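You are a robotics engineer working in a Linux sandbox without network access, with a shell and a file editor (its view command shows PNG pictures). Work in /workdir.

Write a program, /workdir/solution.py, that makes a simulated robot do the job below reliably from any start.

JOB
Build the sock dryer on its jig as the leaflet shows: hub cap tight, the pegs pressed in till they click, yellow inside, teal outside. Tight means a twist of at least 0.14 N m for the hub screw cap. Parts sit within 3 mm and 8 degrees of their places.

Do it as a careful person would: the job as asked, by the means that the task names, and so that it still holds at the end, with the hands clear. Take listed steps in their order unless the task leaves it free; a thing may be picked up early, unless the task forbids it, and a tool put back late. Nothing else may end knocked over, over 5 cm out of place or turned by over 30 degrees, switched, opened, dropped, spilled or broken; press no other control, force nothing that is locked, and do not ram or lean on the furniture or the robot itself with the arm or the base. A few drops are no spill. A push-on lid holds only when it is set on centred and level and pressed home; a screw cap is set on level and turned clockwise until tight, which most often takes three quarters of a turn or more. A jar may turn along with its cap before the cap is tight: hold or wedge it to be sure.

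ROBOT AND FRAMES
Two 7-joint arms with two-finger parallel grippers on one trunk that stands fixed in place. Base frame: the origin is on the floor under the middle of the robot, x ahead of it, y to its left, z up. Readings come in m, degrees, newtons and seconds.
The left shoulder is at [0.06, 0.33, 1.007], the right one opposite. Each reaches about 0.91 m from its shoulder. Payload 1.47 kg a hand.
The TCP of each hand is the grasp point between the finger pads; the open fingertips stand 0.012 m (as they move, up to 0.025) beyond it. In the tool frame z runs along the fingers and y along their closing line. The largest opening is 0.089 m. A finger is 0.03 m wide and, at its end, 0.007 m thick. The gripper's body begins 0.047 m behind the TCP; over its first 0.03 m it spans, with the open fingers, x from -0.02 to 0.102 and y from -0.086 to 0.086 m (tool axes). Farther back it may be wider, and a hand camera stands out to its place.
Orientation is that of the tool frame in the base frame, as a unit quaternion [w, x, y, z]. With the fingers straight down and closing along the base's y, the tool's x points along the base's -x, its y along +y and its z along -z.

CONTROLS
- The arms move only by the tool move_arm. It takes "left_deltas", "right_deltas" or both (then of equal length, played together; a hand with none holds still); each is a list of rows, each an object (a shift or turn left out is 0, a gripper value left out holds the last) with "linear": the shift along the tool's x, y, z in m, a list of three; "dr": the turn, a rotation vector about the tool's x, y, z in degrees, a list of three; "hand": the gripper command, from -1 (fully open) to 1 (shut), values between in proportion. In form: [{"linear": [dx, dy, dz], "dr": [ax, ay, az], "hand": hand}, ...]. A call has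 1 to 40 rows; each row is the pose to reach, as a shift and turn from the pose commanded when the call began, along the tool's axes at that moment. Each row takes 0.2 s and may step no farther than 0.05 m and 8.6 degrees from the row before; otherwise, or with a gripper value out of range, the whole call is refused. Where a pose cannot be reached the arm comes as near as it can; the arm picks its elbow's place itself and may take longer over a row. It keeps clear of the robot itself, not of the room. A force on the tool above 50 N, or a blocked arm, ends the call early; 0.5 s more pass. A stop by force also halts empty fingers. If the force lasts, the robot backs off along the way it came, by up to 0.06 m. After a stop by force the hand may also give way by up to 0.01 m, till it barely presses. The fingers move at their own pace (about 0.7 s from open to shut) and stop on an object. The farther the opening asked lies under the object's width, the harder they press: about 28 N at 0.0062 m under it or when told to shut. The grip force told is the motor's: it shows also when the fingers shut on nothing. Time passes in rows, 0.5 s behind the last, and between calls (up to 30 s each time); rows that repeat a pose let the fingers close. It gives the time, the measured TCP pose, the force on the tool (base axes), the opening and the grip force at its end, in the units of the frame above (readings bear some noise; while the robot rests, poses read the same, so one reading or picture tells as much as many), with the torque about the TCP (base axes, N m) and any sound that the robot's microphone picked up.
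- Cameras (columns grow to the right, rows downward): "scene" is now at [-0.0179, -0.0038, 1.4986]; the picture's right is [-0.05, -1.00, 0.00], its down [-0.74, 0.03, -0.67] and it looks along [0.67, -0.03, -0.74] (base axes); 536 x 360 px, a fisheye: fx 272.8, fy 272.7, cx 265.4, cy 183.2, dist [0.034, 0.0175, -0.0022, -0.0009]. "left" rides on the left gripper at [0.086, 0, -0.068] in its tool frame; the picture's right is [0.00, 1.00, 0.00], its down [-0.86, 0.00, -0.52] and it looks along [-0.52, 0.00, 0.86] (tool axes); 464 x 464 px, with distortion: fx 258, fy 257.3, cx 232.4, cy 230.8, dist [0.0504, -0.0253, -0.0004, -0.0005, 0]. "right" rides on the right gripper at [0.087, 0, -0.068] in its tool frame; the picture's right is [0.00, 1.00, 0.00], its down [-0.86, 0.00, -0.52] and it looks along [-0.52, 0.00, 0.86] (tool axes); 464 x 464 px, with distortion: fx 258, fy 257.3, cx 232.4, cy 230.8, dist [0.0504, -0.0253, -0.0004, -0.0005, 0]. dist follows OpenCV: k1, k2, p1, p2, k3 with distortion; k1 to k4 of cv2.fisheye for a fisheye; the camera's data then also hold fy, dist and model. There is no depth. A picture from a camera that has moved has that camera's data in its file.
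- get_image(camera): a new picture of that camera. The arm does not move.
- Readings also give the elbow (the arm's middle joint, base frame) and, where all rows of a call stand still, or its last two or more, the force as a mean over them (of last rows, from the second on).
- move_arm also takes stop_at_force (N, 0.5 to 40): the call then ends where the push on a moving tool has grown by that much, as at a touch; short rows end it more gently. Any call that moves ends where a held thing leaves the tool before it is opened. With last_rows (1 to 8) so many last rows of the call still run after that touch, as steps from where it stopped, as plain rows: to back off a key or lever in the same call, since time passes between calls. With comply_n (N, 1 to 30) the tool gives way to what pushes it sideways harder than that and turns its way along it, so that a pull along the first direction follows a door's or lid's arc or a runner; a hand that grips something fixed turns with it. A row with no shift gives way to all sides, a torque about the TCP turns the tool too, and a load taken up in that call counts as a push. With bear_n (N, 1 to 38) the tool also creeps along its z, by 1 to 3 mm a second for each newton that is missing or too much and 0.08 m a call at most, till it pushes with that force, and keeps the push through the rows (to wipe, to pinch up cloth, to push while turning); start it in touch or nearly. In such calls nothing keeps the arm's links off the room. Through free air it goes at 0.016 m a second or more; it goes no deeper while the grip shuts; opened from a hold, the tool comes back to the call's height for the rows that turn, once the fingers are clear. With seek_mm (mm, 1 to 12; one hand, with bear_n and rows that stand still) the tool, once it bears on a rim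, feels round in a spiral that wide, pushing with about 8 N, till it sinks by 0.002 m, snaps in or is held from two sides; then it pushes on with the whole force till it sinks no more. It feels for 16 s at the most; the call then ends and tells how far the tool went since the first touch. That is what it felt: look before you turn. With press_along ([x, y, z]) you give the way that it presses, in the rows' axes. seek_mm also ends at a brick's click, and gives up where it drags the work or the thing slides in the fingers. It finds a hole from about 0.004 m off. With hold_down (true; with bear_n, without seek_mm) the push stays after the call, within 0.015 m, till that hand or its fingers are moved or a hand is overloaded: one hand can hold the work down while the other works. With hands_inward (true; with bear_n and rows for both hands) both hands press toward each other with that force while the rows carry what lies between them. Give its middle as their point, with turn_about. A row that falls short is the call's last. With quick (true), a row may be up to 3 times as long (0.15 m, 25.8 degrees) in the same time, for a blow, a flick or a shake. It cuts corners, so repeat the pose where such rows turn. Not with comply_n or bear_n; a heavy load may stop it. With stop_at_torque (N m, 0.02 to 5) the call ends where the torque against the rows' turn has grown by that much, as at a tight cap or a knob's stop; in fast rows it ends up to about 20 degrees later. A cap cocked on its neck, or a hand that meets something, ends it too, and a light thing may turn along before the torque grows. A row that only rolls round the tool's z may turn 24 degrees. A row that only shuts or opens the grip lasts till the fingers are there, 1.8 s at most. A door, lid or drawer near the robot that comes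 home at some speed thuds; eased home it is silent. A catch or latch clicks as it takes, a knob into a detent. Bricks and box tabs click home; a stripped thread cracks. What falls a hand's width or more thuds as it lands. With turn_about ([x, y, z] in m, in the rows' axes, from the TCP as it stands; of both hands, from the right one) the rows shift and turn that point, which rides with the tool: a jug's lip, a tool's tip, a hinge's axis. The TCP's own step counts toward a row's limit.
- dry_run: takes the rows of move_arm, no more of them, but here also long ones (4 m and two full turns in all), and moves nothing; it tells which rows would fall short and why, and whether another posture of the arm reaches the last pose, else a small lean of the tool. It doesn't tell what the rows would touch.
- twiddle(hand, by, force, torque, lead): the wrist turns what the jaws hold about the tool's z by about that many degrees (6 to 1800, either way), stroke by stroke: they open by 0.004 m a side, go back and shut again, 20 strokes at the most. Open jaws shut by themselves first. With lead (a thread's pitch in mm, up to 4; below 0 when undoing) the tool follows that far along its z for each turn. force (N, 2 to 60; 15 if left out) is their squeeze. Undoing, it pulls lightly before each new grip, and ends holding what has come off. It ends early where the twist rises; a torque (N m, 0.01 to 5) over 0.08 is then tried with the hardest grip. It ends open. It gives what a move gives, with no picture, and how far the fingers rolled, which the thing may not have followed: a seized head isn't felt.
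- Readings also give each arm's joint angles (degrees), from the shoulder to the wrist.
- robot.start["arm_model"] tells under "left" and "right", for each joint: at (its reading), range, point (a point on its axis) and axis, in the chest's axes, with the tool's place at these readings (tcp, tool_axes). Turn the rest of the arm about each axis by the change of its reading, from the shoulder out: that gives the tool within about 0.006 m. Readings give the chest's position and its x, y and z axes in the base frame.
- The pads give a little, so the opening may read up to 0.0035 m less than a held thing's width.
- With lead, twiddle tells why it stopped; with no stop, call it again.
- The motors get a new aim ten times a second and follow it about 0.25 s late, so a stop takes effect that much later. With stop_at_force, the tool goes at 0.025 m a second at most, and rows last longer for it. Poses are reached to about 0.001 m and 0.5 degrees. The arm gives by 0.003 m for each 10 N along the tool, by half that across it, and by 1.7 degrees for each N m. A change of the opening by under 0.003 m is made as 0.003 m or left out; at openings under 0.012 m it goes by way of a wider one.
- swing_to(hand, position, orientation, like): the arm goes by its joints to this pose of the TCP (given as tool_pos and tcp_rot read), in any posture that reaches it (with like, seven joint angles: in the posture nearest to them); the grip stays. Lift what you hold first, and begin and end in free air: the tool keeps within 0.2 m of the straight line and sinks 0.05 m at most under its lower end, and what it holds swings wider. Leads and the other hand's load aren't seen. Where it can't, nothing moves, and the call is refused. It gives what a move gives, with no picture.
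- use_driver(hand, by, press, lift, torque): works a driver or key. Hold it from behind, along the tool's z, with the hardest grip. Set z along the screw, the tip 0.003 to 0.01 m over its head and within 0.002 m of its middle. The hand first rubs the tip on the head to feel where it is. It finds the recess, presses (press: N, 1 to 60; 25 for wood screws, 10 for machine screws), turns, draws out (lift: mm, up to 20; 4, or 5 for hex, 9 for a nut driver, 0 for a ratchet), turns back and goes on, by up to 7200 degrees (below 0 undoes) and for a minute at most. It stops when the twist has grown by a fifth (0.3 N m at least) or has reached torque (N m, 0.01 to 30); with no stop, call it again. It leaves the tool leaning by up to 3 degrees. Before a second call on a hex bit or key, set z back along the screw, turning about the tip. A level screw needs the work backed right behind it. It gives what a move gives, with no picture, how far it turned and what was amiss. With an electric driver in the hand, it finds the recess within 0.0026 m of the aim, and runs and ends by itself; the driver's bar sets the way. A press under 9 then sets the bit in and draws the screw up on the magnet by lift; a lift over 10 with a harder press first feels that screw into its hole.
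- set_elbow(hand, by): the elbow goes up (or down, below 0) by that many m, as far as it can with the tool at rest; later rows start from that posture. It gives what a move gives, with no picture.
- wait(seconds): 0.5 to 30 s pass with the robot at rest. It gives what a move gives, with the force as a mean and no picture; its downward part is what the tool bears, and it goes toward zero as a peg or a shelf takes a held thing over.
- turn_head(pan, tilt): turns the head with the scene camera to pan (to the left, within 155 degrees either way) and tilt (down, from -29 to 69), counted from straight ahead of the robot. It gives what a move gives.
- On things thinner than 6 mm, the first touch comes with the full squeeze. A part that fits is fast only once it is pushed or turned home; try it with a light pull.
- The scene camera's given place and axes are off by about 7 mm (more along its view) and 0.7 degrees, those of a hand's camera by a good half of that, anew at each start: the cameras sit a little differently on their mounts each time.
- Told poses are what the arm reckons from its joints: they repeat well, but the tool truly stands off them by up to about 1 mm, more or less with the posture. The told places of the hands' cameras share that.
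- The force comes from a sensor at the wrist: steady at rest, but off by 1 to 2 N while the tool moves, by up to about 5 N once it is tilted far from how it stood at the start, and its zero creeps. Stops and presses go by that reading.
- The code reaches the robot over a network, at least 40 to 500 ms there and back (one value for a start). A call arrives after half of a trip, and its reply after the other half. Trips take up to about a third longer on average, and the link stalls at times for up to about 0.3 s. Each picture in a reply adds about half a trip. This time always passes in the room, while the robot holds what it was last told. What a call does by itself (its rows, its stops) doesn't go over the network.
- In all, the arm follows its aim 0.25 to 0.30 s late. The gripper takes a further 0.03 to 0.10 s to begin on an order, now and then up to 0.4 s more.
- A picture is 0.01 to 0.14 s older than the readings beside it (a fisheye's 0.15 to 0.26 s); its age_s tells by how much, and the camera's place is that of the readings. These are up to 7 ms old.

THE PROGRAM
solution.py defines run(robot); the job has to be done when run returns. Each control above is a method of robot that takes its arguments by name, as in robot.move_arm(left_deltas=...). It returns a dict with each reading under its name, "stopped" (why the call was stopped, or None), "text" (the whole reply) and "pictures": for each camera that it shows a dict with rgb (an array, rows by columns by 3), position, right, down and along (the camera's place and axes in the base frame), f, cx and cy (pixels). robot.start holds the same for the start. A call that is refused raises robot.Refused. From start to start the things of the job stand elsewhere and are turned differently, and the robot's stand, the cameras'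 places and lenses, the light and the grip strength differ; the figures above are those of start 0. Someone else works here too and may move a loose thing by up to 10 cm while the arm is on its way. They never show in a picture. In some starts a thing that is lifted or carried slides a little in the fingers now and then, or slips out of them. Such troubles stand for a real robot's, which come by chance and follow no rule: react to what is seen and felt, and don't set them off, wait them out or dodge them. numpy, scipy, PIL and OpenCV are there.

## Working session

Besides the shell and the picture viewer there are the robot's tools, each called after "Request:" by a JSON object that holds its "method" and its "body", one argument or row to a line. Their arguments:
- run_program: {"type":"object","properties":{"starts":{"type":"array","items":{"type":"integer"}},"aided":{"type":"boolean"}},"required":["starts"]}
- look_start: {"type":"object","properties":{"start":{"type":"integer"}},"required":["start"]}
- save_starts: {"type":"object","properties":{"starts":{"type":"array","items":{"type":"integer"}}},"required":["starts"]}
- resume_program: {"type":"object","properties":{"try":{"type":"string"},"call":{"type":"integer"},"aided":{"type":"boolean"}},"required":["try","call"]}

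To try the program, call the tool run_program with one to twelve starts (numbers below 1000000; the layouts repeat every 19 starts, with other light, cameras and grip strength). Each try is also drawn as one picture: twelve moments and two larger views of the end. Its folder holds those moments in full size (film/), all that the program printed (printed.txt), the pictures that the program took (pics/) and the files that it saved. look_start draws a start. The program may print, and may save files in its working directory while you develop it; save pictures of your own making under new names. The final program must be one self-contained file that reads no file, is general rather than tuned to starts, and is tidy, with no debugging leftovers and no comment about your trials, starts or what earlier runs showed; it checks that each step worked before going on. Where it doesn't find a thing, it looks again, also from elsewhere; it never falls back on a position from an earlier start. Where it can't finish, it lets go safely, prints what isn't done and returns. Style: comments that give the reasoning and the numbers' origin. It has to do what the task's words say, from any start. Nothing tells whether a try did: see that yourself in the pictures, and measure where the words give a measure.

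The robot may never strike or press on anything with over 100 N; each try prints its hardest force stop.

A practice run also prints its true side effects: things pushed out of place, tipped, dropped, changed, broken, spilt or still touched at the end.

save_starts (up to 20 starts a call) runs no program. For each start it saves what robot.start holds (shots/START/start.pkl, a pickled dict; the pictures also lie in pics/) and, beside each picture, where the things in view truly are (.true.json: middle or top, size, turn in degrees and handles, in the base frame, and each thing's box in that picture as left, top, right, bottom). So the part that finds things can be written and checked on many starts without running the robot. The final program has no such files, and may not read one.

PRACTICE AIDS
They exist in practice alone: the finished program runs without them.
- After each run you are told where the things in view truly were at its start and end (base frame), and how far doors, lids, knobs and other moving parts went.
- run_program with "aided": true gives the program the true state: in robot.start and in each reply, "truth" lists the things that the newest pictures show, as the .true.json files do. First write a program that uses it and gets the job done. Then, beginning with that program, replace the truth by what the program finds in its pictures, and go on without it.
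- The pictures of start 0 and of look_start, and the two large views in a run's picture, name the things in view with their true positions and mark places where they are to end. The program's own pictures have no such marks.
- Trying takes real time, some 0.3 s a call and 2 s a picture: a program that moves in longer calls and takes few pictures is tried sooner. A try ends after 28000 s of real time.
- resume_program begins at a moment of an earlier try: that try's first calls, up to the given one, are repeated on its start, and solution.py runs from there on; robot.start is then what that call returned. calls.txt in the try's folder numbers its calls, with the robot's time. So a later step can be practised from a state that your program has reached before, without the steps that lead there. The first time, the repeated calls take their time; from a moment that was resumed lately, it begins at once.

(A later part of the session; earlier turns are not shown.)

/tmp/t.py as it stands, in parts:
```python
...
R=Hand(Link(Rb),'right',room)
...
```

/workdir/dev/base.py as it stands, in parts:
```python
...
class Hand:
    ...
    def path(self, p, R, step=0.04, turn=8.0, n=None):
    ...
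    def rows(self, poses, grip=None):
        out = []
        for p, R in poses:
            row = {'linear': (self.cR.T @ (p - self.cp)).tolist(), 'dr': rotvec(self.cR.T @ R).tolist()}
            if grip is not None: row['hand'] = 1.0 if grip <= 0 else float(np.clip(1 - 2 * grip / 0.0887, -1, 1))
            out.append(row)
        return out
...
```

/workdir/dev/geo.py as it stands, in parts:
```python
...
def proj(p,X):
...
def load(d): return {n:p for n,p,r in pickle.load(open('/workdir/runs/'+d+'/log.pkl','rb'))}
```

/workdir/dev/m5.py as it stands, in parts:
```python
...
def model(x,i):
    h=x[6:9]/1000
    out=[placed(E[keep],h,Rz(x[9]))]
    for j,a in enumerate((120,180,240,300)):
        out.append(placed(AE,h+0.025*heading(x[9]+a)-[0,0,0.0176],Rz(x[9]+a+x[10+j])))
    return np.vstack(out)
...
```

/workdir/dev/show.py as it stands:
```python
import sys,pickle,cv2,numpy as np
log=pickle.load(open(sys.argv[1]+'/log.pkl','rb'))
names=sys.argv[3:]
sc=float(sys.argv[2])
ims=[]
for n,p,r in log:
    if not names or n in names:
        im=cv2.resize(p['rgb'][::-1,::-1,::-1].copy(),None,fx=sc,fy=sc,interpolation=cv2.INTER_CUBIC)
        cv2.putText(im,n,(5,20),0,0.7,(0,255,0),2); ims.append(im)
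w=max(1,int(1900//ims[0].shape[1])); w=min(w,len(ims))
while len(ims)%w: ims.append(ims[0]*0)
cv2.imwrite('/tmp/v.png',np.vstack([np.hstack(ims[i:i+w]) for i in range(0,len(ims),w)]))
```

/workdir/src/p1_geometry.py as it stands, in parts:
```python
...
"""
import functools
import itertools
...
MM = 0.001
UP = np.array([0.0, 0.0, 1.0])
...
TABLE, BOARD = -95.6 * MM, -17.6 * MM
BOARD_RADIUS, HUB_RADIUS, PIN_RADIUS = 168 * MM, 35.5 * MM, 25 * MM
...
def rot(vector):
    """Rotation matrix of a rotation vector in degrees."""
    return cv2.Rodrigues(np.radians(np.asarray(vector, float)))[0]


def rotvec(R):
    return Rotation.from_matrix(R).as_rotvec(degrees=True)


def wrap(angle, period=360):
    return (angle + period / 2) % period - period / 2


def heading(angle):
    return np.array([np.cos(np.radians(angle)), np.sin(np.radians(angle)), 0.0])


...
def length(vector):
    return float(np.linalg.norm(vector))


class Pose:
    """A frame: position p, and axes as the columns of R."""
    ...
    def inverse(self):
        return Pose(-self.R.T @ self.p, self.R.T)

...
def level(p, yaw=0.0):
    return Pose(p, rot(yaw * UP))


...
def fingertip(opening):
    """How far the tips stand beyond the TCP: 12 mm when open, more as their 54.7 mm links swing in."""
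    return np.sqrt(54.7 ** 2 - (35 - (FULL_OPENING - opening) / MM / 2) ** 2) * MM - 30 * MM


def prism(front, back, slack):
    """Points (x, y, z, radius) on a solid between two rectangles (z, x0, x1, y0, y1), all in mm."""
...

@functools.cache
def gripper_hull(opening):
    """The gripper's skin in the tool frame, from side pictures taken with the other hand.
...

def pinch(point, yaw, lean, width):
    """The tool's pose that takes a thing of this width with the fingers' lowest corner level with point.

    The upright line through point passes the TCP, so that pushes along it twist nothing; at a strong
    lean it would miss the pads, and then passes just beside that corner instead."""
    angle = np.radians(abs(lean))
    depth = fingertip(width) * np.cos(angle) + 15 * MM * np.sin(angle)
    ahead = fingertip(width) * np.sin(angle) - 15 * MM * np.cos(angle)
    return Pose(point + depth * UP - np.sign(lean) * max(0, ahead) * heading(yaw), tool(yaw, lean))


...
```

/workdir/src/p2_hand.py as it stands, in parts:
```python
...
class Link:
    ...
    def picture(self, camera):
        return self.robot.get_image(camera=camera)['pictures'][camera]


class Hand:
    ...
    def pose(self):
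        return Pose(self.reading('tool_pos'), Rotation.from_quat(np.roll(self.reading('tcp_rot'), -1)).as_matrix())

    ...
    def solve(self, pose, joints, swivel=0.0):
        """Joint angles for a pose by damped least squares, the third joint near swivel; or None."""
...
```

View /tmp/v.png

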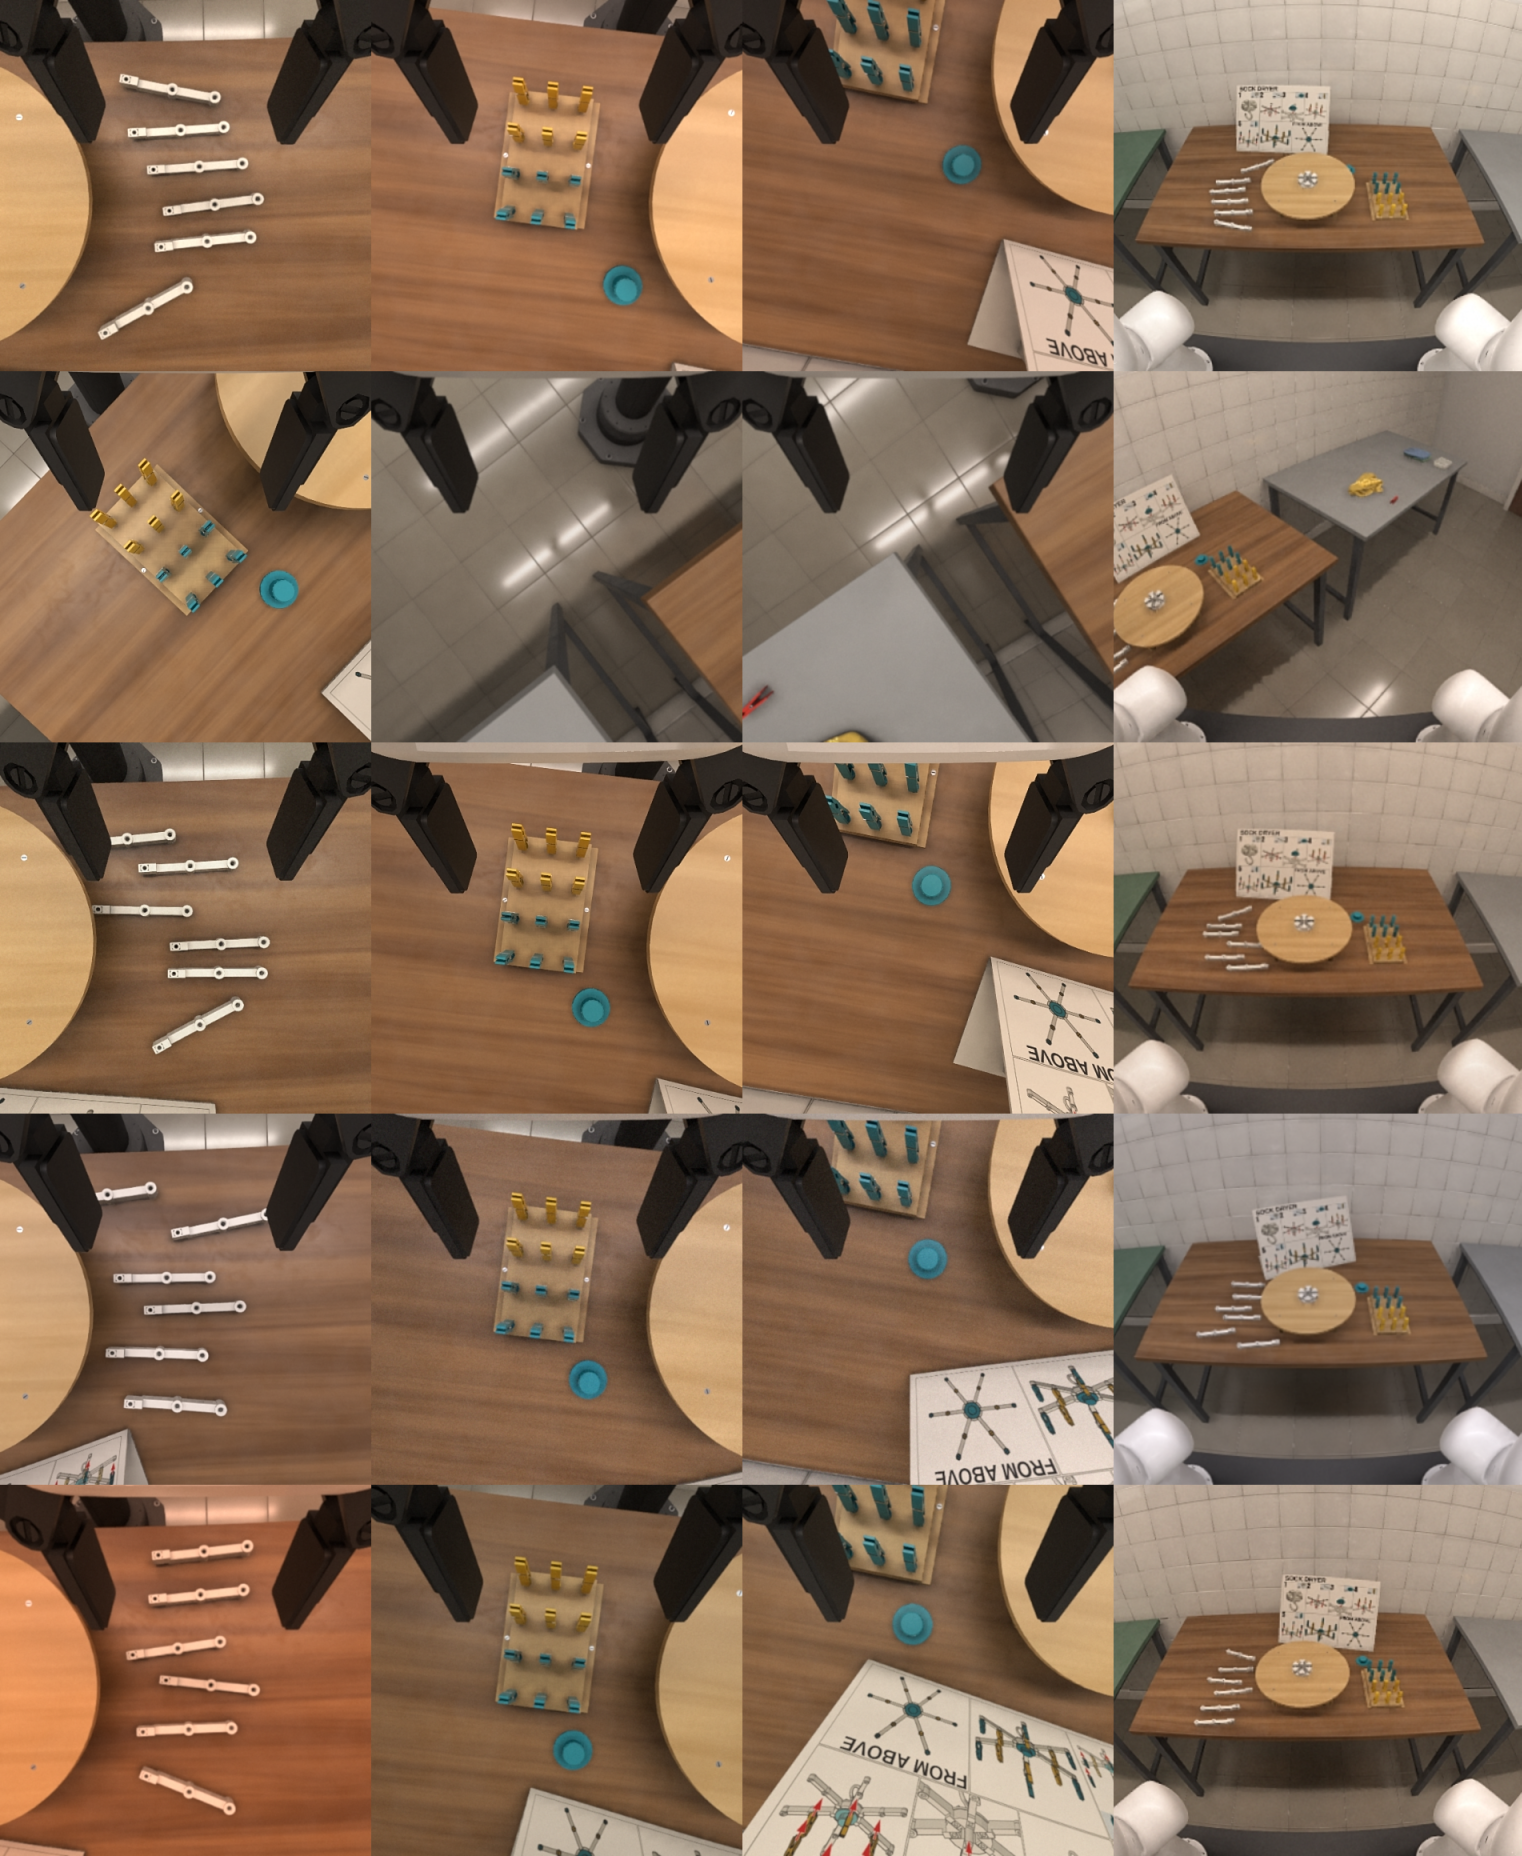

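```bash
cd /workdir; python3 -c "
import pickle
for r in ('005_start0','007_start0','009_start0','010_start0'):
    print(r,[n for n,p,_ in pickle.load(open('runs/'+r+'/log.pkl','rb'))])
"; cat dev/e6.py
```

```text
005_start0 ['rack0', 'rack1', 'rack2', 'cap0', 'cap1', 'above0', 'around0', 'grip0', 'lift0', 'high0', 'shown', 'side0', 'side1', 'above1', 'around1', 'grip1', 'lift1', 'high1']
007_start0 ['hover0', 'in0', 'after0', 'hover1', 'in1', 'after1', 'hover2', 'stuck2', 'in2', 'after2', 'hover3', 'in3', 'after3', 'hover4', 'in4', 'after4', 'drag0', 'drag1', 'hover5', 'in5', 'after5', 'end']
009_start0 ['hub0', 'hub1', 'hub2', 'hub3', 'hub4', 'hub5', 'cap0', 'cap1', 'cap2', 'cap3', 'peg0', 'peg1']
010_start0 ['caphover', 'caparound', 'capgrip', 'posthover', 'seton', 'released', 'lhover', 'stroke0', 'stroke3', 'stroke6', 'stroke9']
HUB = np.array([0.7104, 0.0305, 0.8256])
def truth(H, name):
    r = H.robot.get_image(camera='scene')
    return [t for t in r['truth'] if name in t['name']]
def run(robot):
    L, Rr = Hand(robot, 'left'), Hand(robot, 'right')
    L.swing([0.52, 0.25, 1.0], tool(0, 20))
    Rr.swing([0.45, -0.45, 1.0], tool(-10, 20))
    arms = sorted([t for t in robot.start['truth'] if 'arm' in t['name']], key=lambda t: t['centre'][0])
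    plan = [(330, 0, 22, 0), (30, 0, 22, 0.0008), (270, 0, 22, 0.0015), (210, 180, 0, 0), (150, 180, 0, 0), (90, 180, 0, 0)]
    for k, (t, (phi, side, lean, off)) in enumerate(zip(arms, plan)):
        c = np.array(t['centre']); yaw = t['yaw']
        if k == 5:
            R = tool(-3, 50); tip = np.array([-0.015, 0, 0.0245])
            G = np.r_[c[:2], 0.743] - 0.02 * heading(yaw)
            L.go(G - R @ tip + [0, 0, 0.06], R, grip=0.012); L.snap('drag0')
            L.go(G - R @ tip + [0, 0, -0.004], R, step=0.003, stop_at_force=3); L.rd('dragtouch')
            L.play(L.path(L.cp + [-0.1, 0, 0], R, step=0.01), bear_n=4, press_along=(R.T @ -UP).tolist()); L.rd('drag')
            L.go(L.cp + [0, 0, 0.06]); L.snap('drag1')
            t = max([t for t in truth(L, 'arm') if t['centre'][2] < 0.75], key=lambda t: t['centre'][0]); print(t)
            c = np.array(t['centre']); yaw = t['yaw']
        hole = np.r_[c[:2], 0.73] - 0.0647 * heading(yaw) + [0.0005, 0.0003, 0]
        R = tool(yaw + side, lean)
        low = 0.0245 * np.cos(np.radians(lean)) + 0.015 * np.sin(np.radians(abs(lean)))
        G = hole + 0.036 * heading(yaw) + [0, 0, 0.007]
        p = G - R[:, 2] * (low + 0.002 - 0.007) / np.cos(np.radians(lean))
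        L.go(np.r_[p[:2], 0.92], R, grip=0.024); L.fine(p + [0, 0, 0.025], R)
        L.go(p, R, step=0.005, stop_at_force=5); L.rd('down%d' % k)
        L.grip(0); L.rd('grip')
        held = L.R.T @ (hole - L.p)
        L.go(L.cp + 0.02 * heading(yaw) + [0, 0, 0.01]); L.go(np.r_[L.cp[:2], 0.9])
        R2 = tool(phi + side, lean)
        seat = HUB + 0.025 * heading(phi) - [0, 0, 0.018] + off * heading(phi + 90)
        p2 = seat - R2 @ held
        L.go(np.r_[p2[:2], 0.9], R2); L.fine(p2 + [0, 0, 0.018], R2); L.snap('hover%d' % k); print('goal', p2)
        L.go(p2 - [0, 0, 0.003], R2, step=0.002, stop_at_force=4); L.rd('insert')
        if L.p[2] > p2[2] + 0.002:
            L.snap('stuck%d' % k)
            L.play([(L.cp, L.cR)] * 3, bear_n=8, seek_mm=3, press_along=(R2.T @ -UP).tolist()); L.rd('seek')
        L.snap('in%d' % k)
        L.grip(0.03); L.rd('open'); L.go(L.cp + [0, 0, 0.07]); L.snap('after%d' % k)
    for t in truth(L, 'arm'): print(t)
    p, R = cam_pose(HUB, 0.22, -25, 31); L.go(p, R, grip=0.0887, hold=2); L.snap('end')
```

```bash
cd /workdir && python3 dev/show.py runs/007_start0 1 hover0 hover2 hover3 after3 && cp /tmp/v.png /tmp/a.png && python3 dev/show.py runs/005_start0 1 above0 around0 lift0 high1 && cp /tmp/v.png /tmp/b.png && python3 dev/show.py runs/010_start0 1 caphover capgrip posthover lhover && python3 -c "
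import cv2,numpy as np
cv2.imwrite('/tmp/v.png',np.vstack([cv2.imread('/tmp/%s.png'%n) for n in 'abv']))"
```

```text
(no output)
```

View /tmp/v.png

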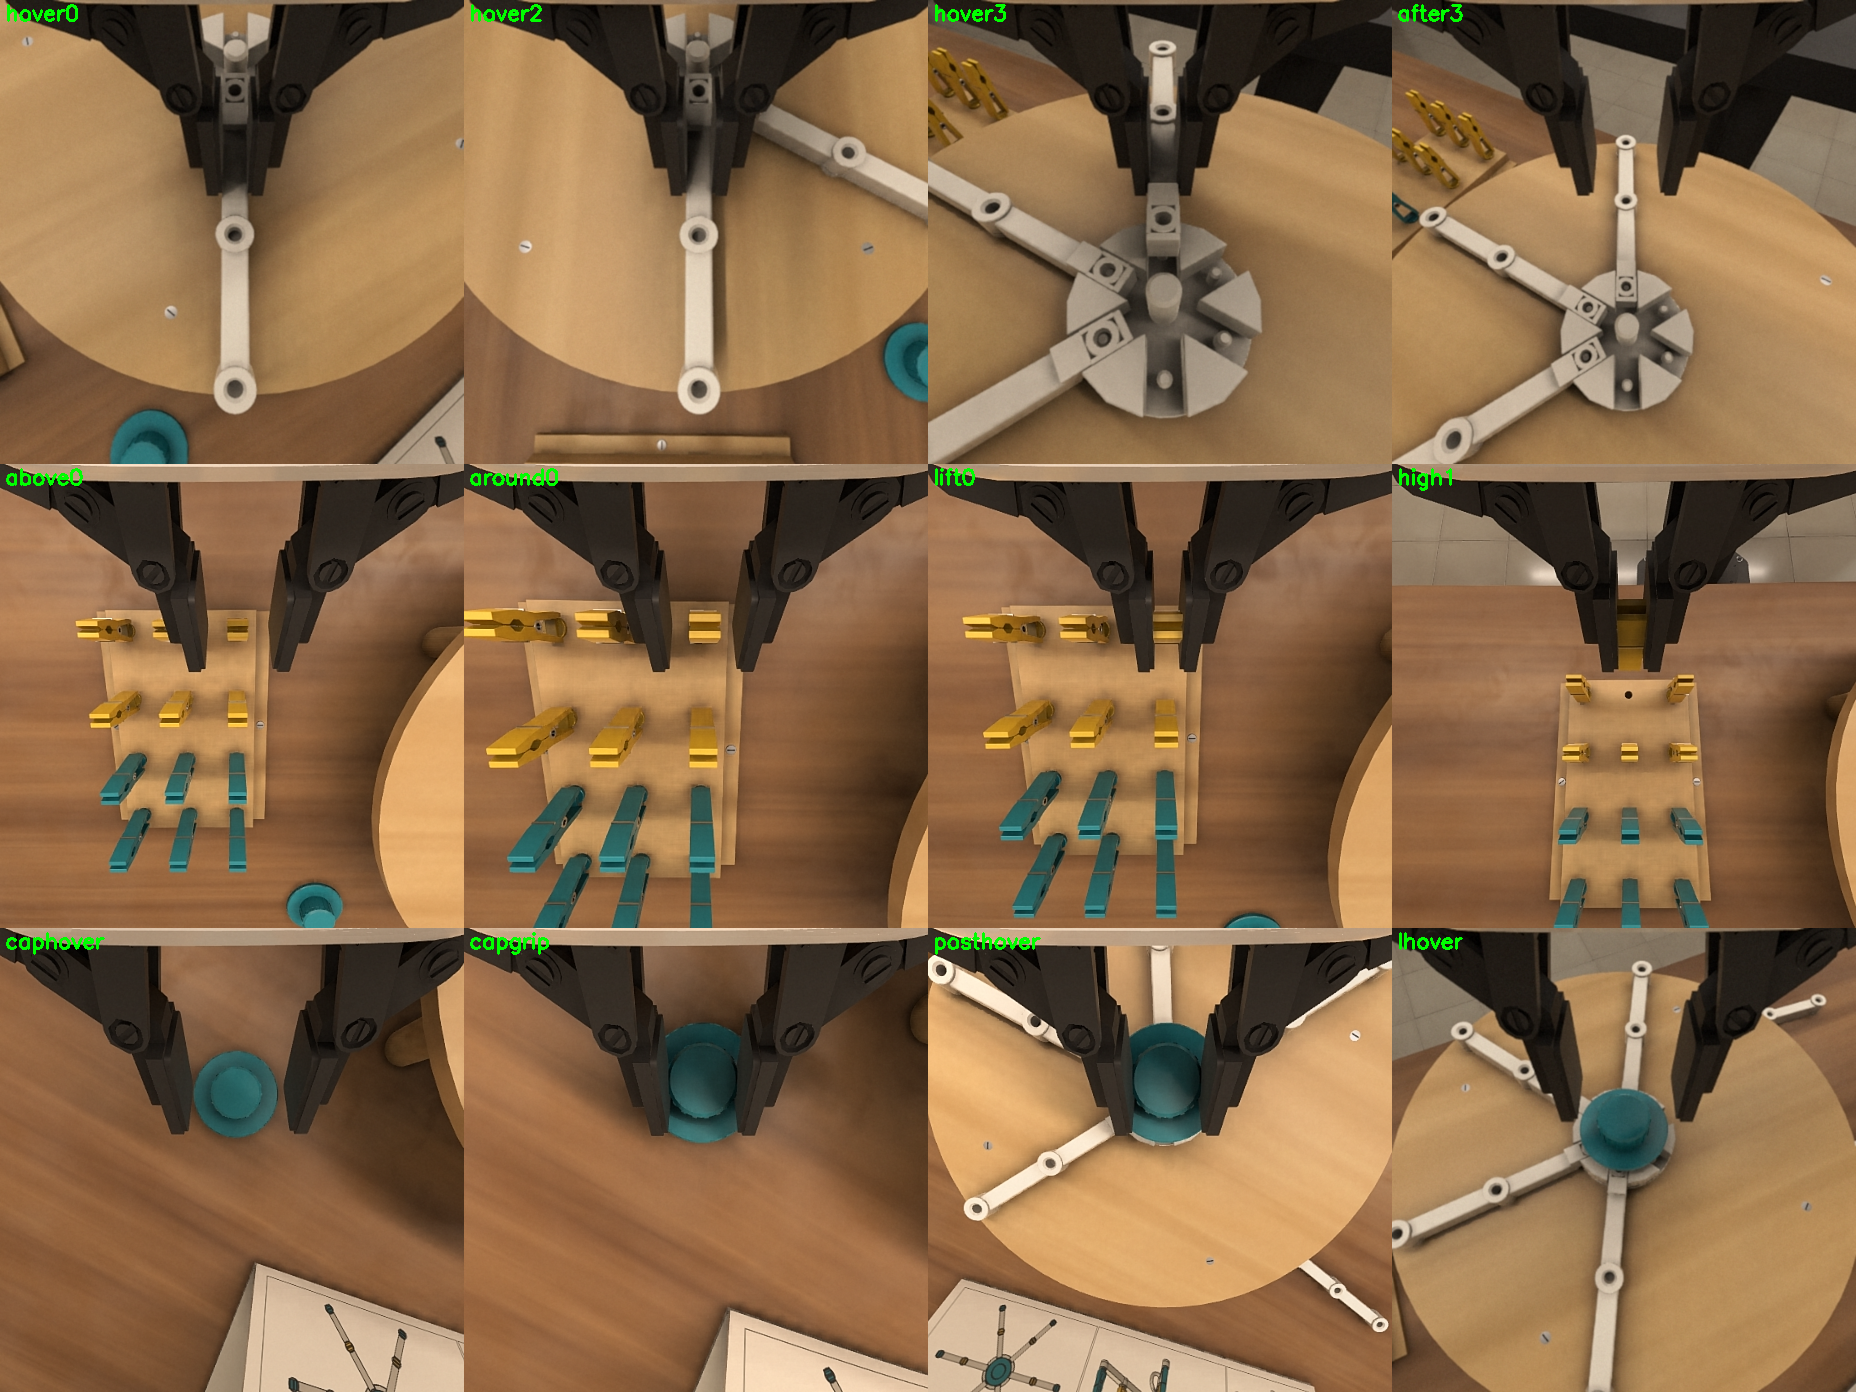

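```bash
cd /workdir && cat > dev/c2.py <<'EOF'
import sys; sys.path.insert(0,'/workdir/dev')
import geo, numpy as np, cv2
np.set_printoptions(precision=2, suppress=True, linewidth=200)
def col(p,X):
    uv=geo.proj(p,np.array(X,float).reshape(-1,3)).round().astype(int)
    return np.array([p['rgb'][v,u] for u,v in uv],float)
for s in (21,24,28,33,36):
    A=geo.load('012_start%d'%s)
    for side in 'lr':
        p=A[side+'hub1']; im=p['rgb'][180:284,180:284].reshape(-1,3).astype(float)
        w=np.median(im[im[:,2]>np.percentile(im[:,2],85)],0)
        b=np.median(p['rgb'][100:160,150:300].reshape(-1,3),0)
        q=A[side+'ring90']; t=np.median(q['rgb'][60:200,150:300].reshape(-1,3),0)
        l=A[side+'ring50']['rgb'][5:60].reshape(-1,3).astype(float); l=np.median(l[l[:,2]>np.percentile(l[:,2],80)],0)
        n=lambda c:c/w/ (c/w).max()
        out='%d%s white %s board %s %.2f table %s %.2f leaf %s %.2f'%(s,side,w,n(b),(b/w).max(),n(t),(t/w).max(),n(l),(l/w).max())
        if side=='r':
            im=q['rgb'].reshape(-1,3).astype(float)/w
            te=im[(im[:,1]-im[:,0])>0.1]; te=np.median(te,0)
            ye=im[(im[:,2]<0.4*im[:,1])&(im[:,1]>0.3)]; k=len(ye); ye=np.median(ye,0)
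            out+=' teal %s yellow %s %d'%(te,ye,k)
        else:
            im=q['rgb'][60:400,170:330].reshape(-1,3).astype(float); a=np.median(im[im[:,2]>np.percentile(im[:,2],97)],0); out+=' arm %s %.2f'%(n(a),(a/w).max())
        f=np.median(q['rgb'][330:380,70:110].reshape(-1,3),0); out+=' finger %.2f'%(f/w).max()
        print(out)
EOF
python3 dev/c2.py
```

```text
21l white [224. 210. 191.] board [1.   0.83 0.6 ] 0.85 table [1.   0.74 0.56] 0.56 leaf [1.   0.96 0.93] 0.90 arm [0.99 0.99 1.  ] 1.09 finger 0.15
21r white [212. 210. 197.] board [1.   0.83 0.6 ] 0.88 table [1.   0.77 0.57] 0.56 leaf [1.   0.97 0.94] 0.91 teal [0.21 0.5  0.57] yellow [0.54 0.39 0.11] 1053 finger 0.12
24l white [245. 229. 207.] board [1.   0.83 0.6 ] 0.84 table [1.   0.76 0.58] 0.55 leaf [1.   0.96 0.94] 0.90 arm [0.96 0.99 1.  ] 1.08 finger 0.15
24r white [249. 222. 203.] board [1.   0.84 0.6 ] 0.87 table [1.   0.76 0.56] 0.63 leaf [1.   0.97 0.94] 0.91 teal [0.25 0.54 0.6 ] yellow [0.62 0.46 0.13] 1083 finger 0.16
28l white [227. 220. 203.] board [1.   0.82 0.59] 0.85 table [1.   0.74 0.55] 0.56 leaf [1.   0.96 0.93] 0.97 arm [0.99 0.99 1.  ] 1.08 finger 0.15
28r white [229. 212. 193.] board [1.   0.82 0.6 ] 0.88 table [1.   0.77 0.56] 0.59 leaf [1.   0.96 0.93] 1.02 teal [0.24 0.53 0.59] yellow [0.61 0.45 0.12] 1034 finger 0.15
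33l white [216. 203. 196.] board [1.   0.83 0.61] 0.82 table [1.   0.77 0.58] 0.56 leaf [1.   0.97 0.94] 0.91 arm [1. 1. 1.] 1.12 finger 0.16
33r white [233. 222. 215.] board [1.   0.84 0.62] 0.87 table [1.   0.78 0.58] 0.57 leaf [1.   0.98 0.95] 1.00 teal [0.23 0.51 0.59] yellow [0.58 0.43 0.13] 961 finger 0.15
36l white [255. 212. 174.] board [1.   0.76 0.55] 0.95 table [1.   0.68 0.5 ] 0.57 leaf [1.   0.88 0.85] 0.97 arm [1.   0.98 0.99] 1.00 finger 0.16
36r white [234. 225. 209.] board [1.   0.83 0.6 ] 0.86 table [1.   0.8  0.58] 0.49 leaf [1.   0.97 0.94] 0.97 teal [0.2  0.47 0.53] yellow [0.53 0.4  0.11] 1209 finger 0.12
```

```bash
cd /workdir && python3 - <<'EOF'
import re
s=open('src/p1_geometry.py').read()
old=s[s.index("@functools.cache\ndef gripper_hull"):s.index("def pinch(")]
new='''def finger_parts(opening):
    """Both fingers in the tool frame as convex solids, from side pictures taken with the other hand.

    The pads are placed to a millimetre and get no slack."""
    tip, inner = fingertip(opening) / MM, opening / MM / 2
    knee_y, knee_z = (np.interp(opening / MM, (12, 30, 89), end) for end in ((57, 65, 86), (-45, -47, -62)))
    finger = [prism((tip, -15, 15, inner, inner + 7), (tip - 15, -15, 15, inner, inner + 7), 0),
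              prism((tip - 16, -15, 15, inner, inner + 12), (tip - 42, -15, 15, inner, inner + 14), 1),
              prism((tip - 42, -13, 13, inner + 7, inner + 14), (knee_z, -10, 10, knee_y - 7, knee_y), 2)]
    return finger + [part * [1, -1, 1, 1] for part in finger]


@functools.cache
def gripper_hull(opening):
    """The whole gripper's skin in the tool frame, with 3 to 4 mm of slack behind the fingers."""
    return np.vstack(finger_parts(opening) + [
        prism((-47, -25, 25, -52, 52), (-150, -38, 38, -47, 47), 3),    # body
        prism((-76, -62, -35, -18, 18), (-113, -62, -35, -18, 18), 3),  # box behind it
        prism((-60, 95, 102, -15, 15), (-76, 76, 112, -15, 15), 3),     # camera
        prism((-76, 76, 112, -15, 15), (-120, 38, 50, -15, 15), 3),     # its bracket
        prism((-150, -36, 36, -50, 50), (-190, -36, 36, -50, 50), 4),   # flange
        np.array([[0, 0, -215, 48], [0, 0, -255, 48]]) * MM])           # wrist


'''
open('src/p1_geometry.py','w').write(s.replace(old,new))
EOF
cat > src/p3_vision.py <<'EOF'
# ---------------------------------------------------------------------------------- pictures

# Colours count relative to the white plastic; the board sets the balance, as it is seldom overexposed.
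BOARD_COLOUR = np.array([0.86, 0.71, 0.52])
# Weights of red, green and blue under which each plastic is brighter than all around it.
CHANNELS = {'white': (0, 0, 1), 'teal': (-1.5, 0.75, 0.75), 'yellow': (1.2, 0, -2)}
# Blue over red hardly depends on the shade: 0.2 on yellow, 0.58 on wood, 1 on white, 2.5 on teal.
BLUENESS = {'yellow': (0, 0.38), 'wood': (0.42, 0.74), 'white': (0.8, 1.35), 'teal': (1.5, np.inf)}


def offset(values):
    """A small pose from three shifts in mm and three turns in degrees."""
    return Pose(np.asarray(values[:3]) * MM, rot(values[3:6]))


def sample(image, pixels, way=cv2.INTER_LINEAR):
    return cv2.remap(image, np.float32(pixels[..., 0]), np.float32(pixels[..., 1]), way)


def shows(rgb, colour):
    low, high = BLUENESS[colour]
    blueness = rgb[..., 2] / np.maximum(rgb[..., 0], 0.01)
    return (blueness > low) & (blueness < high) & (rgb.max(-1) > (0.45 if colour == 'white' else 0.12))


class View:
    """A picture, its lens, the camera's pose, and which pixels are not hidden by something nearer."""

    def __init__(self, picture, mount=Pose(), white=255):
        self.rgb = np.float32(picture['rgb'] / white)
        self.focal, self.centre = np.array([[picture['f'], picture['fy']], [picture['cx'], picture['cy']]])
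        self.distortion, self.fisheye = np.array(picture['dist']), picture['model'] == 'fisheye'
        u, _, vt = np.linalg.svd(np.array([picture['right'], picture['down'], picture['along']], float).T)
        self.told = Pose(picture['position'], u @ vt)
        self.pose = self.told * mount
        self.clear = np.pad(np.ones(np.array(self.rgb.shape[:2]) - 8, np.uint8), 4)

    def lens(self, local):
        """Pixels of points given in the camera's frame."""
        x, y = (local[..., axis] / np.maximum(local[..., 2], 1e-3) for axis in (0, 1))
        d = self.distortion
        if self.fisheye:
            radius = np.hypot(x, y) + 1e-9
            angle = np.arctan(radius)
            scale = angle * np.polyval([*d[::-1], 1], angle ** 2) / radius
            x, y = x * scale, y * scale
        else:
            square = np.minimum(x * x + y * y, 2)  # beyond the picture's corners the polynomial folds back
            scale = 1 + d[0] * square + d[1] * square ** 2
            x, y = (x * scale + 2 * d[2] * x * y + d[3] * (square + 2 * x * x),
                    y * scale + 2 * d[3] * x * y + d[2] * (square + 2 * y * y))
        return np.clip(np.stack([x, y], -1) * self.focal + self.centre, -5000, 5000)

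    def project(self, points):
        return self.lens(self.pose.inverse(points))

    def hiding(self, solids, margin=3):
        """This view without the pixels on which convex solids (arrays of points) fall."""
        view = copy.copy(self)
        view.clear = self.clear.copy()
        for points in solids:
            hull = cv2.convexHull(np.int32(np.round(self.project(points))))
            cv2.fillConvexPoly(view.clear, hull, 0)
            cv2.polylines(view.clear, [hull], True, 0, 2 * margin)
        return view

    def colours(self, points):
        """For a 2-d array of points their colours, and whether they are in sight."""
        pixels = self.project(points)
        return sample(self.rgb, pixels), sample(self.clear, pixels, cv2.INTER_NEAREST) > 0


def grid(middle, half, cell):
    """A level square of points round the middle; x goes with the columns, y with the rows."""
    steps = np.arange(-round(half / cell), round(half / cell) + 1) * cell
    x, y = np.meshgrid(steps, steps)
    return middle + np.stack([x, y, 0 * x], -1)


def rim(middle, radius):
    return middle + radius * np.array([heading(angle) for angle in range(0, 360, 6)])


# ---------------------------------------------------------------------------------- edge fits

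def straight(a, b, margin=1.5, spacing=2.5):
    """Edge points with their tangents, from ends in mm.  Seen from above, the bright side is the left."""
    a, b = np.array(a, float), np.array(b, float)
    along = np.linspace(margin, length(b - a) - margin, int(length(b - a) / spacing) + 1)
    tangent = (b - a) / length(b - a)
    return np.c_[(a + along[:, None] * tangent) * MM, np.tile(tangent, (len(along), 1))]


def polygon(corners, z, **options):
    return np.vstack([straight((*a, z), (*b, z), **options) for a, b in zip(corners, np.roll(corners, -1, 0))])


def rectangle(x0, x1, half, z, **options):
    return polygon([(x0, -half), (x1, -half), (x1, half), (x0, half)], z, **options)


def arc(x, z, radius, angles=range(0, 360, 30), hole=False):
    return np.array([[*(([x, 0, z] + radius * heading(angle)) * MM), *heading(angle + (-90 if hole else 90))]
                     for angle in angles])


def placed(edges, pose):
    return np.c_[pose(edges[:, :3]), edges[:, 3:] @ pose.R.T]


# The top faces of the hub's six wedges, with a slot along x.
WEDGE = polygon([(11.48, 6.63), (34.88, 6.63), (30.74, 17.75), (23.18, 26.89)], 0, margin=2.2, spacing=2.4)
HUB_EDGES = np.vstack([placed(WEDGE, level([0, 0, 0], angle)) for angle in range(0, 360, 60)])
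# An arm's root block with its hole, then its bar and its two sockets.
ROOT_EDGES = np.vstack([rectangle(-8.8, 16.9, 5.85, 17.6), arc(0, 17.6, 3, hole=True)])
BAR_EDGES = np.vstack([straight((x0, -5.85, 12.7), (x1, -5.85, 12.7), 1, 4) for x0, x1 in ((21, 57), (77, 120))]
                      + [straight((x1, 5.85, 12.7), (x0, 5.85, 12.7), 1, 4) for x0, x1 in ((21, 57), (77, 120))]
                      + [arc(67, 15.05, 8.4, np.r_[60:121:12, 240:301:12]), arc(67, 13.9, 3.25, hole=True),
                         arc(129.8, 15.05, 8.4, range(-120, 121, 15)), arc(129.8, 13.9, 3.25, hole=True)])
ARM_EDGES = np.vstack([ROOT_EDGES, BAR_EDGES])
CAP_EDGES = arc(0, 2, 29.2, range(0, 360, 5))
# The ends of a peg's two jaws.
PEG_EDGES = np.vstack([rectangle(x0, x1, 6, 0, margin=0.9, spacing=1.3) for x0, x1 in ((-4.2, -1.5), (1.5, 4.2))])


def nearest_edges(view, image, edges, reach):
    """Across each edge (in the camera's frame), the strongest fall of brightness within reach pixels.

    Gives its pixel, the direction searched, a weight for its contrast, and whether it is in sight."""
    pixels = view.lens(edges[:, :3])
    tangents = view.lens(edges[:, :3] + 1e-4 * edges[:, 3:]) - pixels
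    tangents /= np.linalg.norm(tangents, axis=1)[:, None] + 1e-12
    normals = np.c_[-tangents[:, 1], tangents[:, 0]]
    steps = np.arange(-reach - 2, reach + 2.01, 0.25)
    lines = pixels[:, None] + steps[:, None] * normals[:, None]
    profiles = sum(sample(image, lines + aside * tangents[:, None], cv2.INTER_CUBIC) for aside in (-0.7, 0, 0.7)) / 3
    fall = -np.gradient(cv2.GaussianBlur(profiles, (0, 1), 2), 0.25, axis=1)
    before, here, after = fall[:, :-2], fall[:, 1:-1], fall[:, 2:]
    steps = steps[1:-1]
    peaks = np.where((here >= before) & (here > after) & (np.abs(steps) <= reach),
                     here * np.exp(-0.5 * (steps / reach) ** 2), 0)
    best = peaks.argmax(1)
    a, b, c = (values[np.arange(len(best)), best] for values in (before, here, after))
    found = pixels + (steps[best] + 0.125 * (a - c) / np.minimum(a - 2 * b + c, -1e-9))[:, None] * normals
    seen = sample(view.clear, pixels[None], cv2.INTER_NEAREST)[0] > 0
    # The pictures' grain makes falls of up to 0.01 a pixel.
    return found, normals, seen * (peaks.max(1) > 0) * np.clip((b - 0.01) / 0.035, 0, 1), seen


Match = collections.namedtuple('Match', 'value score seen')


def fit(views, colour, model, spread, reaches):
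    """Finds the small values x for which the edges model(x), one set a view, lie on the pictures' edges.

    spread tells how far each value may be off.  One more value is fitted with them: by how many pixels
    blur has swollen the bright areas.  The match also tells which share of the edges in sight fits
    (score), and which share is in sight (seen)."""
    images = [view.rgb @ np.float32(CHANNELS[colour]) for view in views]
    spread = np.r_[spread, 0.3]
    x, free = np.zeros(len(spread)), np.nonzero(spread)[0]
    for reach in reaches:
        found, normals, weights, seen = map(np.concatenate, zip(*(
            nearest_edges(*both, reach) for both in zip(views, images, model(x[:-1])))))

        def misses(x):
            pixels = np.vstack([view.lens(edges[:, :3]) for view, edges in zip(views, model(x[:-1]))])
            return ((pixels - found) * normals).sum(1) + x[-1]

        miss = misses(x)
        J = np.array([(misses(x + 0.01 * np.eye(len(x))[i]) - miss) / 0.01 for i in free]).T
        for scale in np.maximum(reach / 2 * 0.6 ** np.arange(8), 0.25):
            trust = weights / (1 + (miss / scale) ** 2) / 0.3 ** 2  # a good edge is found to 0.3 pixels
            step = -np.linalg.solve(J.T @ (J * trust[:, None]) + np.diag(spread[free] ** -2.0),
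                                    J.T @ (trust * miss) + x[free] / spread[free] ** 2)
            x[free] += step
            miss = miss + J @ step
    return Match(x[:-1], ((weights > 0.25) & (np.abs(miss) < 0.7)).sum() / max(seen.sum(), 1), seen.mean())


def fit_pose(views, colour, edges, pose, spread, reaches=(4, 3, 2, 1.5)):
    """The pose of a part near the one given; spread is in mm and degrees along the part's own axes."""
    match = fit(views, colour, lambda x: [placed(edges, view.pose.inverse * pose * offset(x)) for view in views],
                spread, reaches)
    return match._replace(value=pose * offset(match.value))


# ---------------------------------------------------------------------------------- finding things

def spot_jig(view, middle, half, heights):
    """The hub's top, from the board: a disc of light wood with a white middle.  None if there is none."""
    cell = 6 * MM
    radius = np.linalg.norm(grid(np.zeros(3), BOARD_RADIUS + 25 * MM, cell), axis=-1)
    template = np.float32(np.clip((BOARD_RADIUS - radius) / cell + 0.5, 0, 1) - 2 * (radius < 30 * MM))
    # Red and green over blue: high on the board, half as high on the table, low on all that is white.
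    image = view.rgb @ np.float32([0.5, 0.5, -1])
    best, hub = 0.55, None
    for height in heights:
        points = grid(np.r_[middle[:2], height], half + BOARD_RADIUS + 25 * MM, cell)
        pixels = view.project(points)
        scores = cv2.matchTemplate(sample(image, pixels), template, cv2.TM_CCOEFF_NORMED)
        row, column = np.array(np.unravel_index(scores.argmax(), scores.shape)) + len(template) // 2
        if scores.max() > best:
            best, hub = scores.max(), points[row, column] - BOARD * UP
    return hub, best


def fit_hub(view, middle):
    """The hub's pose near a middle known to 10 mm, with its x along one of the slots."""
    points = grid(middle, 50 * MM, 1 * MM)
    rgb, _ = view.colours(points)
    x, y, _ = np.moveaxis(grid(np.zeros(3), 38 * MM, 1 * MM), -1, 0)
    guesses = []
    for yaw in range(0, 60, 4):
        aside = np.hypot(x, y) * np.abs(np.sin(np.radians(wrap(np.degrees(np.arctan2(y, x)) - yaw, 60))))
        wedges = np.float32((aside > 6.6 * MM) & (np.hypot(x, y) < HUB_RADIUS))
        scores = cv2.matchTemplate(np.ascontiguousarray(rgb[..., 2]), wedges, cv2.TM_CCOEFF_NORMED)
        row, column = np.array(np.unravel_index(scores.argmax(), scores.shape)) + len(x) // 2
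        guesses.append((scores.max(), level(points[row, column], yaw)))
    return fit_pose([view], 'white', HUB_EDGES, max(guesses, key=lambda guess: guess[0])[1], (3, 3, 15, 0, 0, 3))


def calibrate(views, hub):
    """The camera's error on its mount and the hub's pose, from views of the hub from all sides."""
    mount = Pose()
    for count in range(2, len(views) + 1):
        start = np.r_[mount.p / MM, rotvec(mount.R), np.zeros(6)]
        match = fit(views[:count], 'white', lambda x: [
            placed(HUB_EDGES, (view.told * offset(x[:6])).inverse * hub * offset(x[6:])) for view in views[:count]],
            (4, 4, 4, 0.5, 0.5, 0.5, 9, 9, 15, 0, 0, 3), (10, 7, 5, 3, 2, 1.5))
    return match._replace(value=(offset(match.value[:6]), hub * offset(match.value[6:])))
EOF
sed -i 's/^import functools$/import collections\nimport copy\nimport functools/' src/p1_geometry.py
cat > dev/lib.py <<'EOF'
import pickle, time, sys
for _f in ('p1_geometry','p2_hand','p3_vision'): exec(open('/workdir/src/%s.py'%_f).read())
np.set_printoptions(precision=2, suppress=True, linewidth=200)
def load(run): return {n:(p,r) for n,p,r in pickle.load(open('/workdir/runs/%s/log.pkl'%run,'rb'))}
def toolpose(r,side=None):
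    side=side or r['side']
    return Pose(r[side+'_tool_pos'], Rotation.from_quat(np.roll(r[side+'_tcp_rot'],-1)).as_matrix())
EOF
cat > dev/t1.py <<'EOF'
exec(open('/workdir/dev/lib.py').read())
for s in range(19):
    st=pickle.load(open('/workdir/shots/%d/start.pkl'%s,'rb')); t=time.time()
    hub,sc=spot_jig(View(st['pictures']['scene']), np.array([0.4,0,0]), 0.9, np.arange(0.66,0.96,0.015))
    print(s, None if hub is None else hub*1000, '%.2f %.1fs'%(sc,time.time()-t), st['head pan, tilt'])
for s in (21,24,25,28,33,36):
    A=load('012_start%d'%s)
    hub,sc=spot_jig(View(A['scene'][0]), np.array([0.4,0,0]), 0.9, np.arange(0.66,0.96,0.015)); print(s,hub if hub is None else hub*1000,sc)
    if s==25: continue
    for side in 'lr':
        v=View(A[side+'hub0'][0]); h,sc=spot_jig(v,hub,0.06,hub[2]+BOARD+np.arange(-0.06,0.061,0.005))
        m=fit_hub(v,h); t=time.time()
        c=calibrate([View(A[side+'hub%d'%i][0]) for i in (0,1,2,5,6)], m.value)
        print('  ',side,h*1000,'%.2f'%sc,m.value.p*1000,'%.1f %.2f'%(m.value.yaw,m.score),'|',c.value[1].p*1000,'%.2f'%c.value[1].yaw,c.value[0].p*1000,rotvec(c.value[0].R),'%.2f %.1fs'%(c.score,time.time()-t))
EOF
python3 dev/t1.py
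```

```text
0 [688.   36.  827.6] 0.72 0.2s [-2.6, 48.1]
1 [694.   24.  842.6] 0.65 0.2s [-0.1, 45.4]
2 [694.   24.  842.6] 0.85 0.1s [-4.3, 57.5]
3 [688.   30.  857.6] 0.73 0.1s [3.3, 42.6]
4 [700.   24.  827.6] 0.70 0.1s [3.2, 42.6]
5 [640.  552.  737.6] 0.60 0.2s [-0.9, 46.9]
6 [460.  528.  827.6] 0.83 0.1s [48.2, 29.0]
7 [694.   30.  857.6] 0.73 0.2s [1.7, 56.9]
8 [712.   12.  797.6] 0.77 0.1s [4.6, 44.3]
9 [208.  870.  947.6] 1.00 0.1s [-19.5, 45.8]
10 [706.   24.  842.6] 0.72 0.1s [2.8, 56.1]
11 [628.  534.  737.6] 0.58 0.1s [-9.0, 57.7]
12 [694.   24.  842.6] 0.67 0.1s [21.1, 26.2]
13 [718.   30.  812.6] 0.78 0.1s [-0.9, 49.5]
14 [ 46.  756.  692.6] 0.94 0.1s [-17.9, 38.3]
15 [688.   36.  827.6] 0.70 0.1s [-7.2, 53.7]
16 [424.  888.  902.6] 1.00 0.1s [-24.3, 58.8]
17 [688.   30.  827.6] 0.87 0.1s [-5.2, 56.4]
18 [706.   36.  842.6] 0.86 0.1s [0.0, 46.5]
21 [712.   30.  827.6] 0.8599546
   l [712.   30.  827.6] 0.69 [710.14  28.75 822.39] 29.9 1.00 | [710.37  29.02 825.12] 30.32 [-0.14 -0.83 -3.23] [-0.02 -0.04 -0.4 ] 0.96 0.2s
   r [718.   36.  822.6] 0.68 [710.95  33.24 824.24] 29.9 1.00 | [711.1   31.02 823.58] 29.90 [-0.99 -0.23 -0.65] [-0.24  0.57 -0.09] 0.98 0.2s
24 [712.   30.  827.6] 0.8681661
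   l [712.   30.  832.6] 0.75 [710.81  30.97 830.45] 29.8 1.00 | [710.53  30.18 824.13] 30.77 [ 1.27 -1.91  4.9 ] [-0.64 -0.09 -0.94] 0.91 0.2s
   r [712.   36.  832.6] 0.75 [708.83  32.45 828.63] 29.9 0.99 | [710.06  30.33 824.69] 29.75 [ 0.33 -0.01  3.02] [-0.17  0.41  0.12] 0.98 0.2s
25 [472.  522.  842.6] 0.84335715
28 [700.   42.  842.6] 0.8599861
   l [712.   30.  822.6] 0.73 [708.23  32.91 823.73] 30.2 0.99 | [710.41  29.42 825.99] 30.02 [ 3.04 -3.46 -1.62] [ 0.07 -0.14  0.16] 0.96 0.2s
   r [718.   36.  827.6] 0.73 [713.34  31.55 826.36] 30.2 0.98 | [710.73  29.54 825.95] 30.01 [-1.62  2.77 -1.29] [-0.09  0.41  0.09] 0.97 0.2s
33 [706.   30.  827.6] 0.8296646
   l [712.   36.  832.6] 0.75 [706.96  33.02 829.99] 30.4 1.00 | [709.35  29.89 826.36] 30.36 [-2.01 -2.08  3.93] [ 0.08  0.75 -0.05] 0.95 0.2s
   r [718.   36.  822.6] 0.74 [710.21  30.8  825.53] 30.1 0.99 | [710.01  28.33 824.17] 30.33 [ 0.31 -0.48  0.46] [-0.4   0.33 -0.24] 0.97 0.2s
36 [700.   48.  827.6] 0.899888
   l [718.   36.  822.6] 0.74 [712.64  35.05 825.84] 30.1 1.00 | [710.76  29.33 825.96] 29.92 [ 4.56  0.36 -1.5 ] [0.19 0.27 0.14] 0.99 0.1s
   r [712.   36.  832.6] 0.78 [704.71  33.27 834.13] 29.9 1.00 | [711.28  29.41 825.22] 30.27 [ 6.15 -2.24  9.05] [-0.11  0.07 -0.34] 0.97 0.1s
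```

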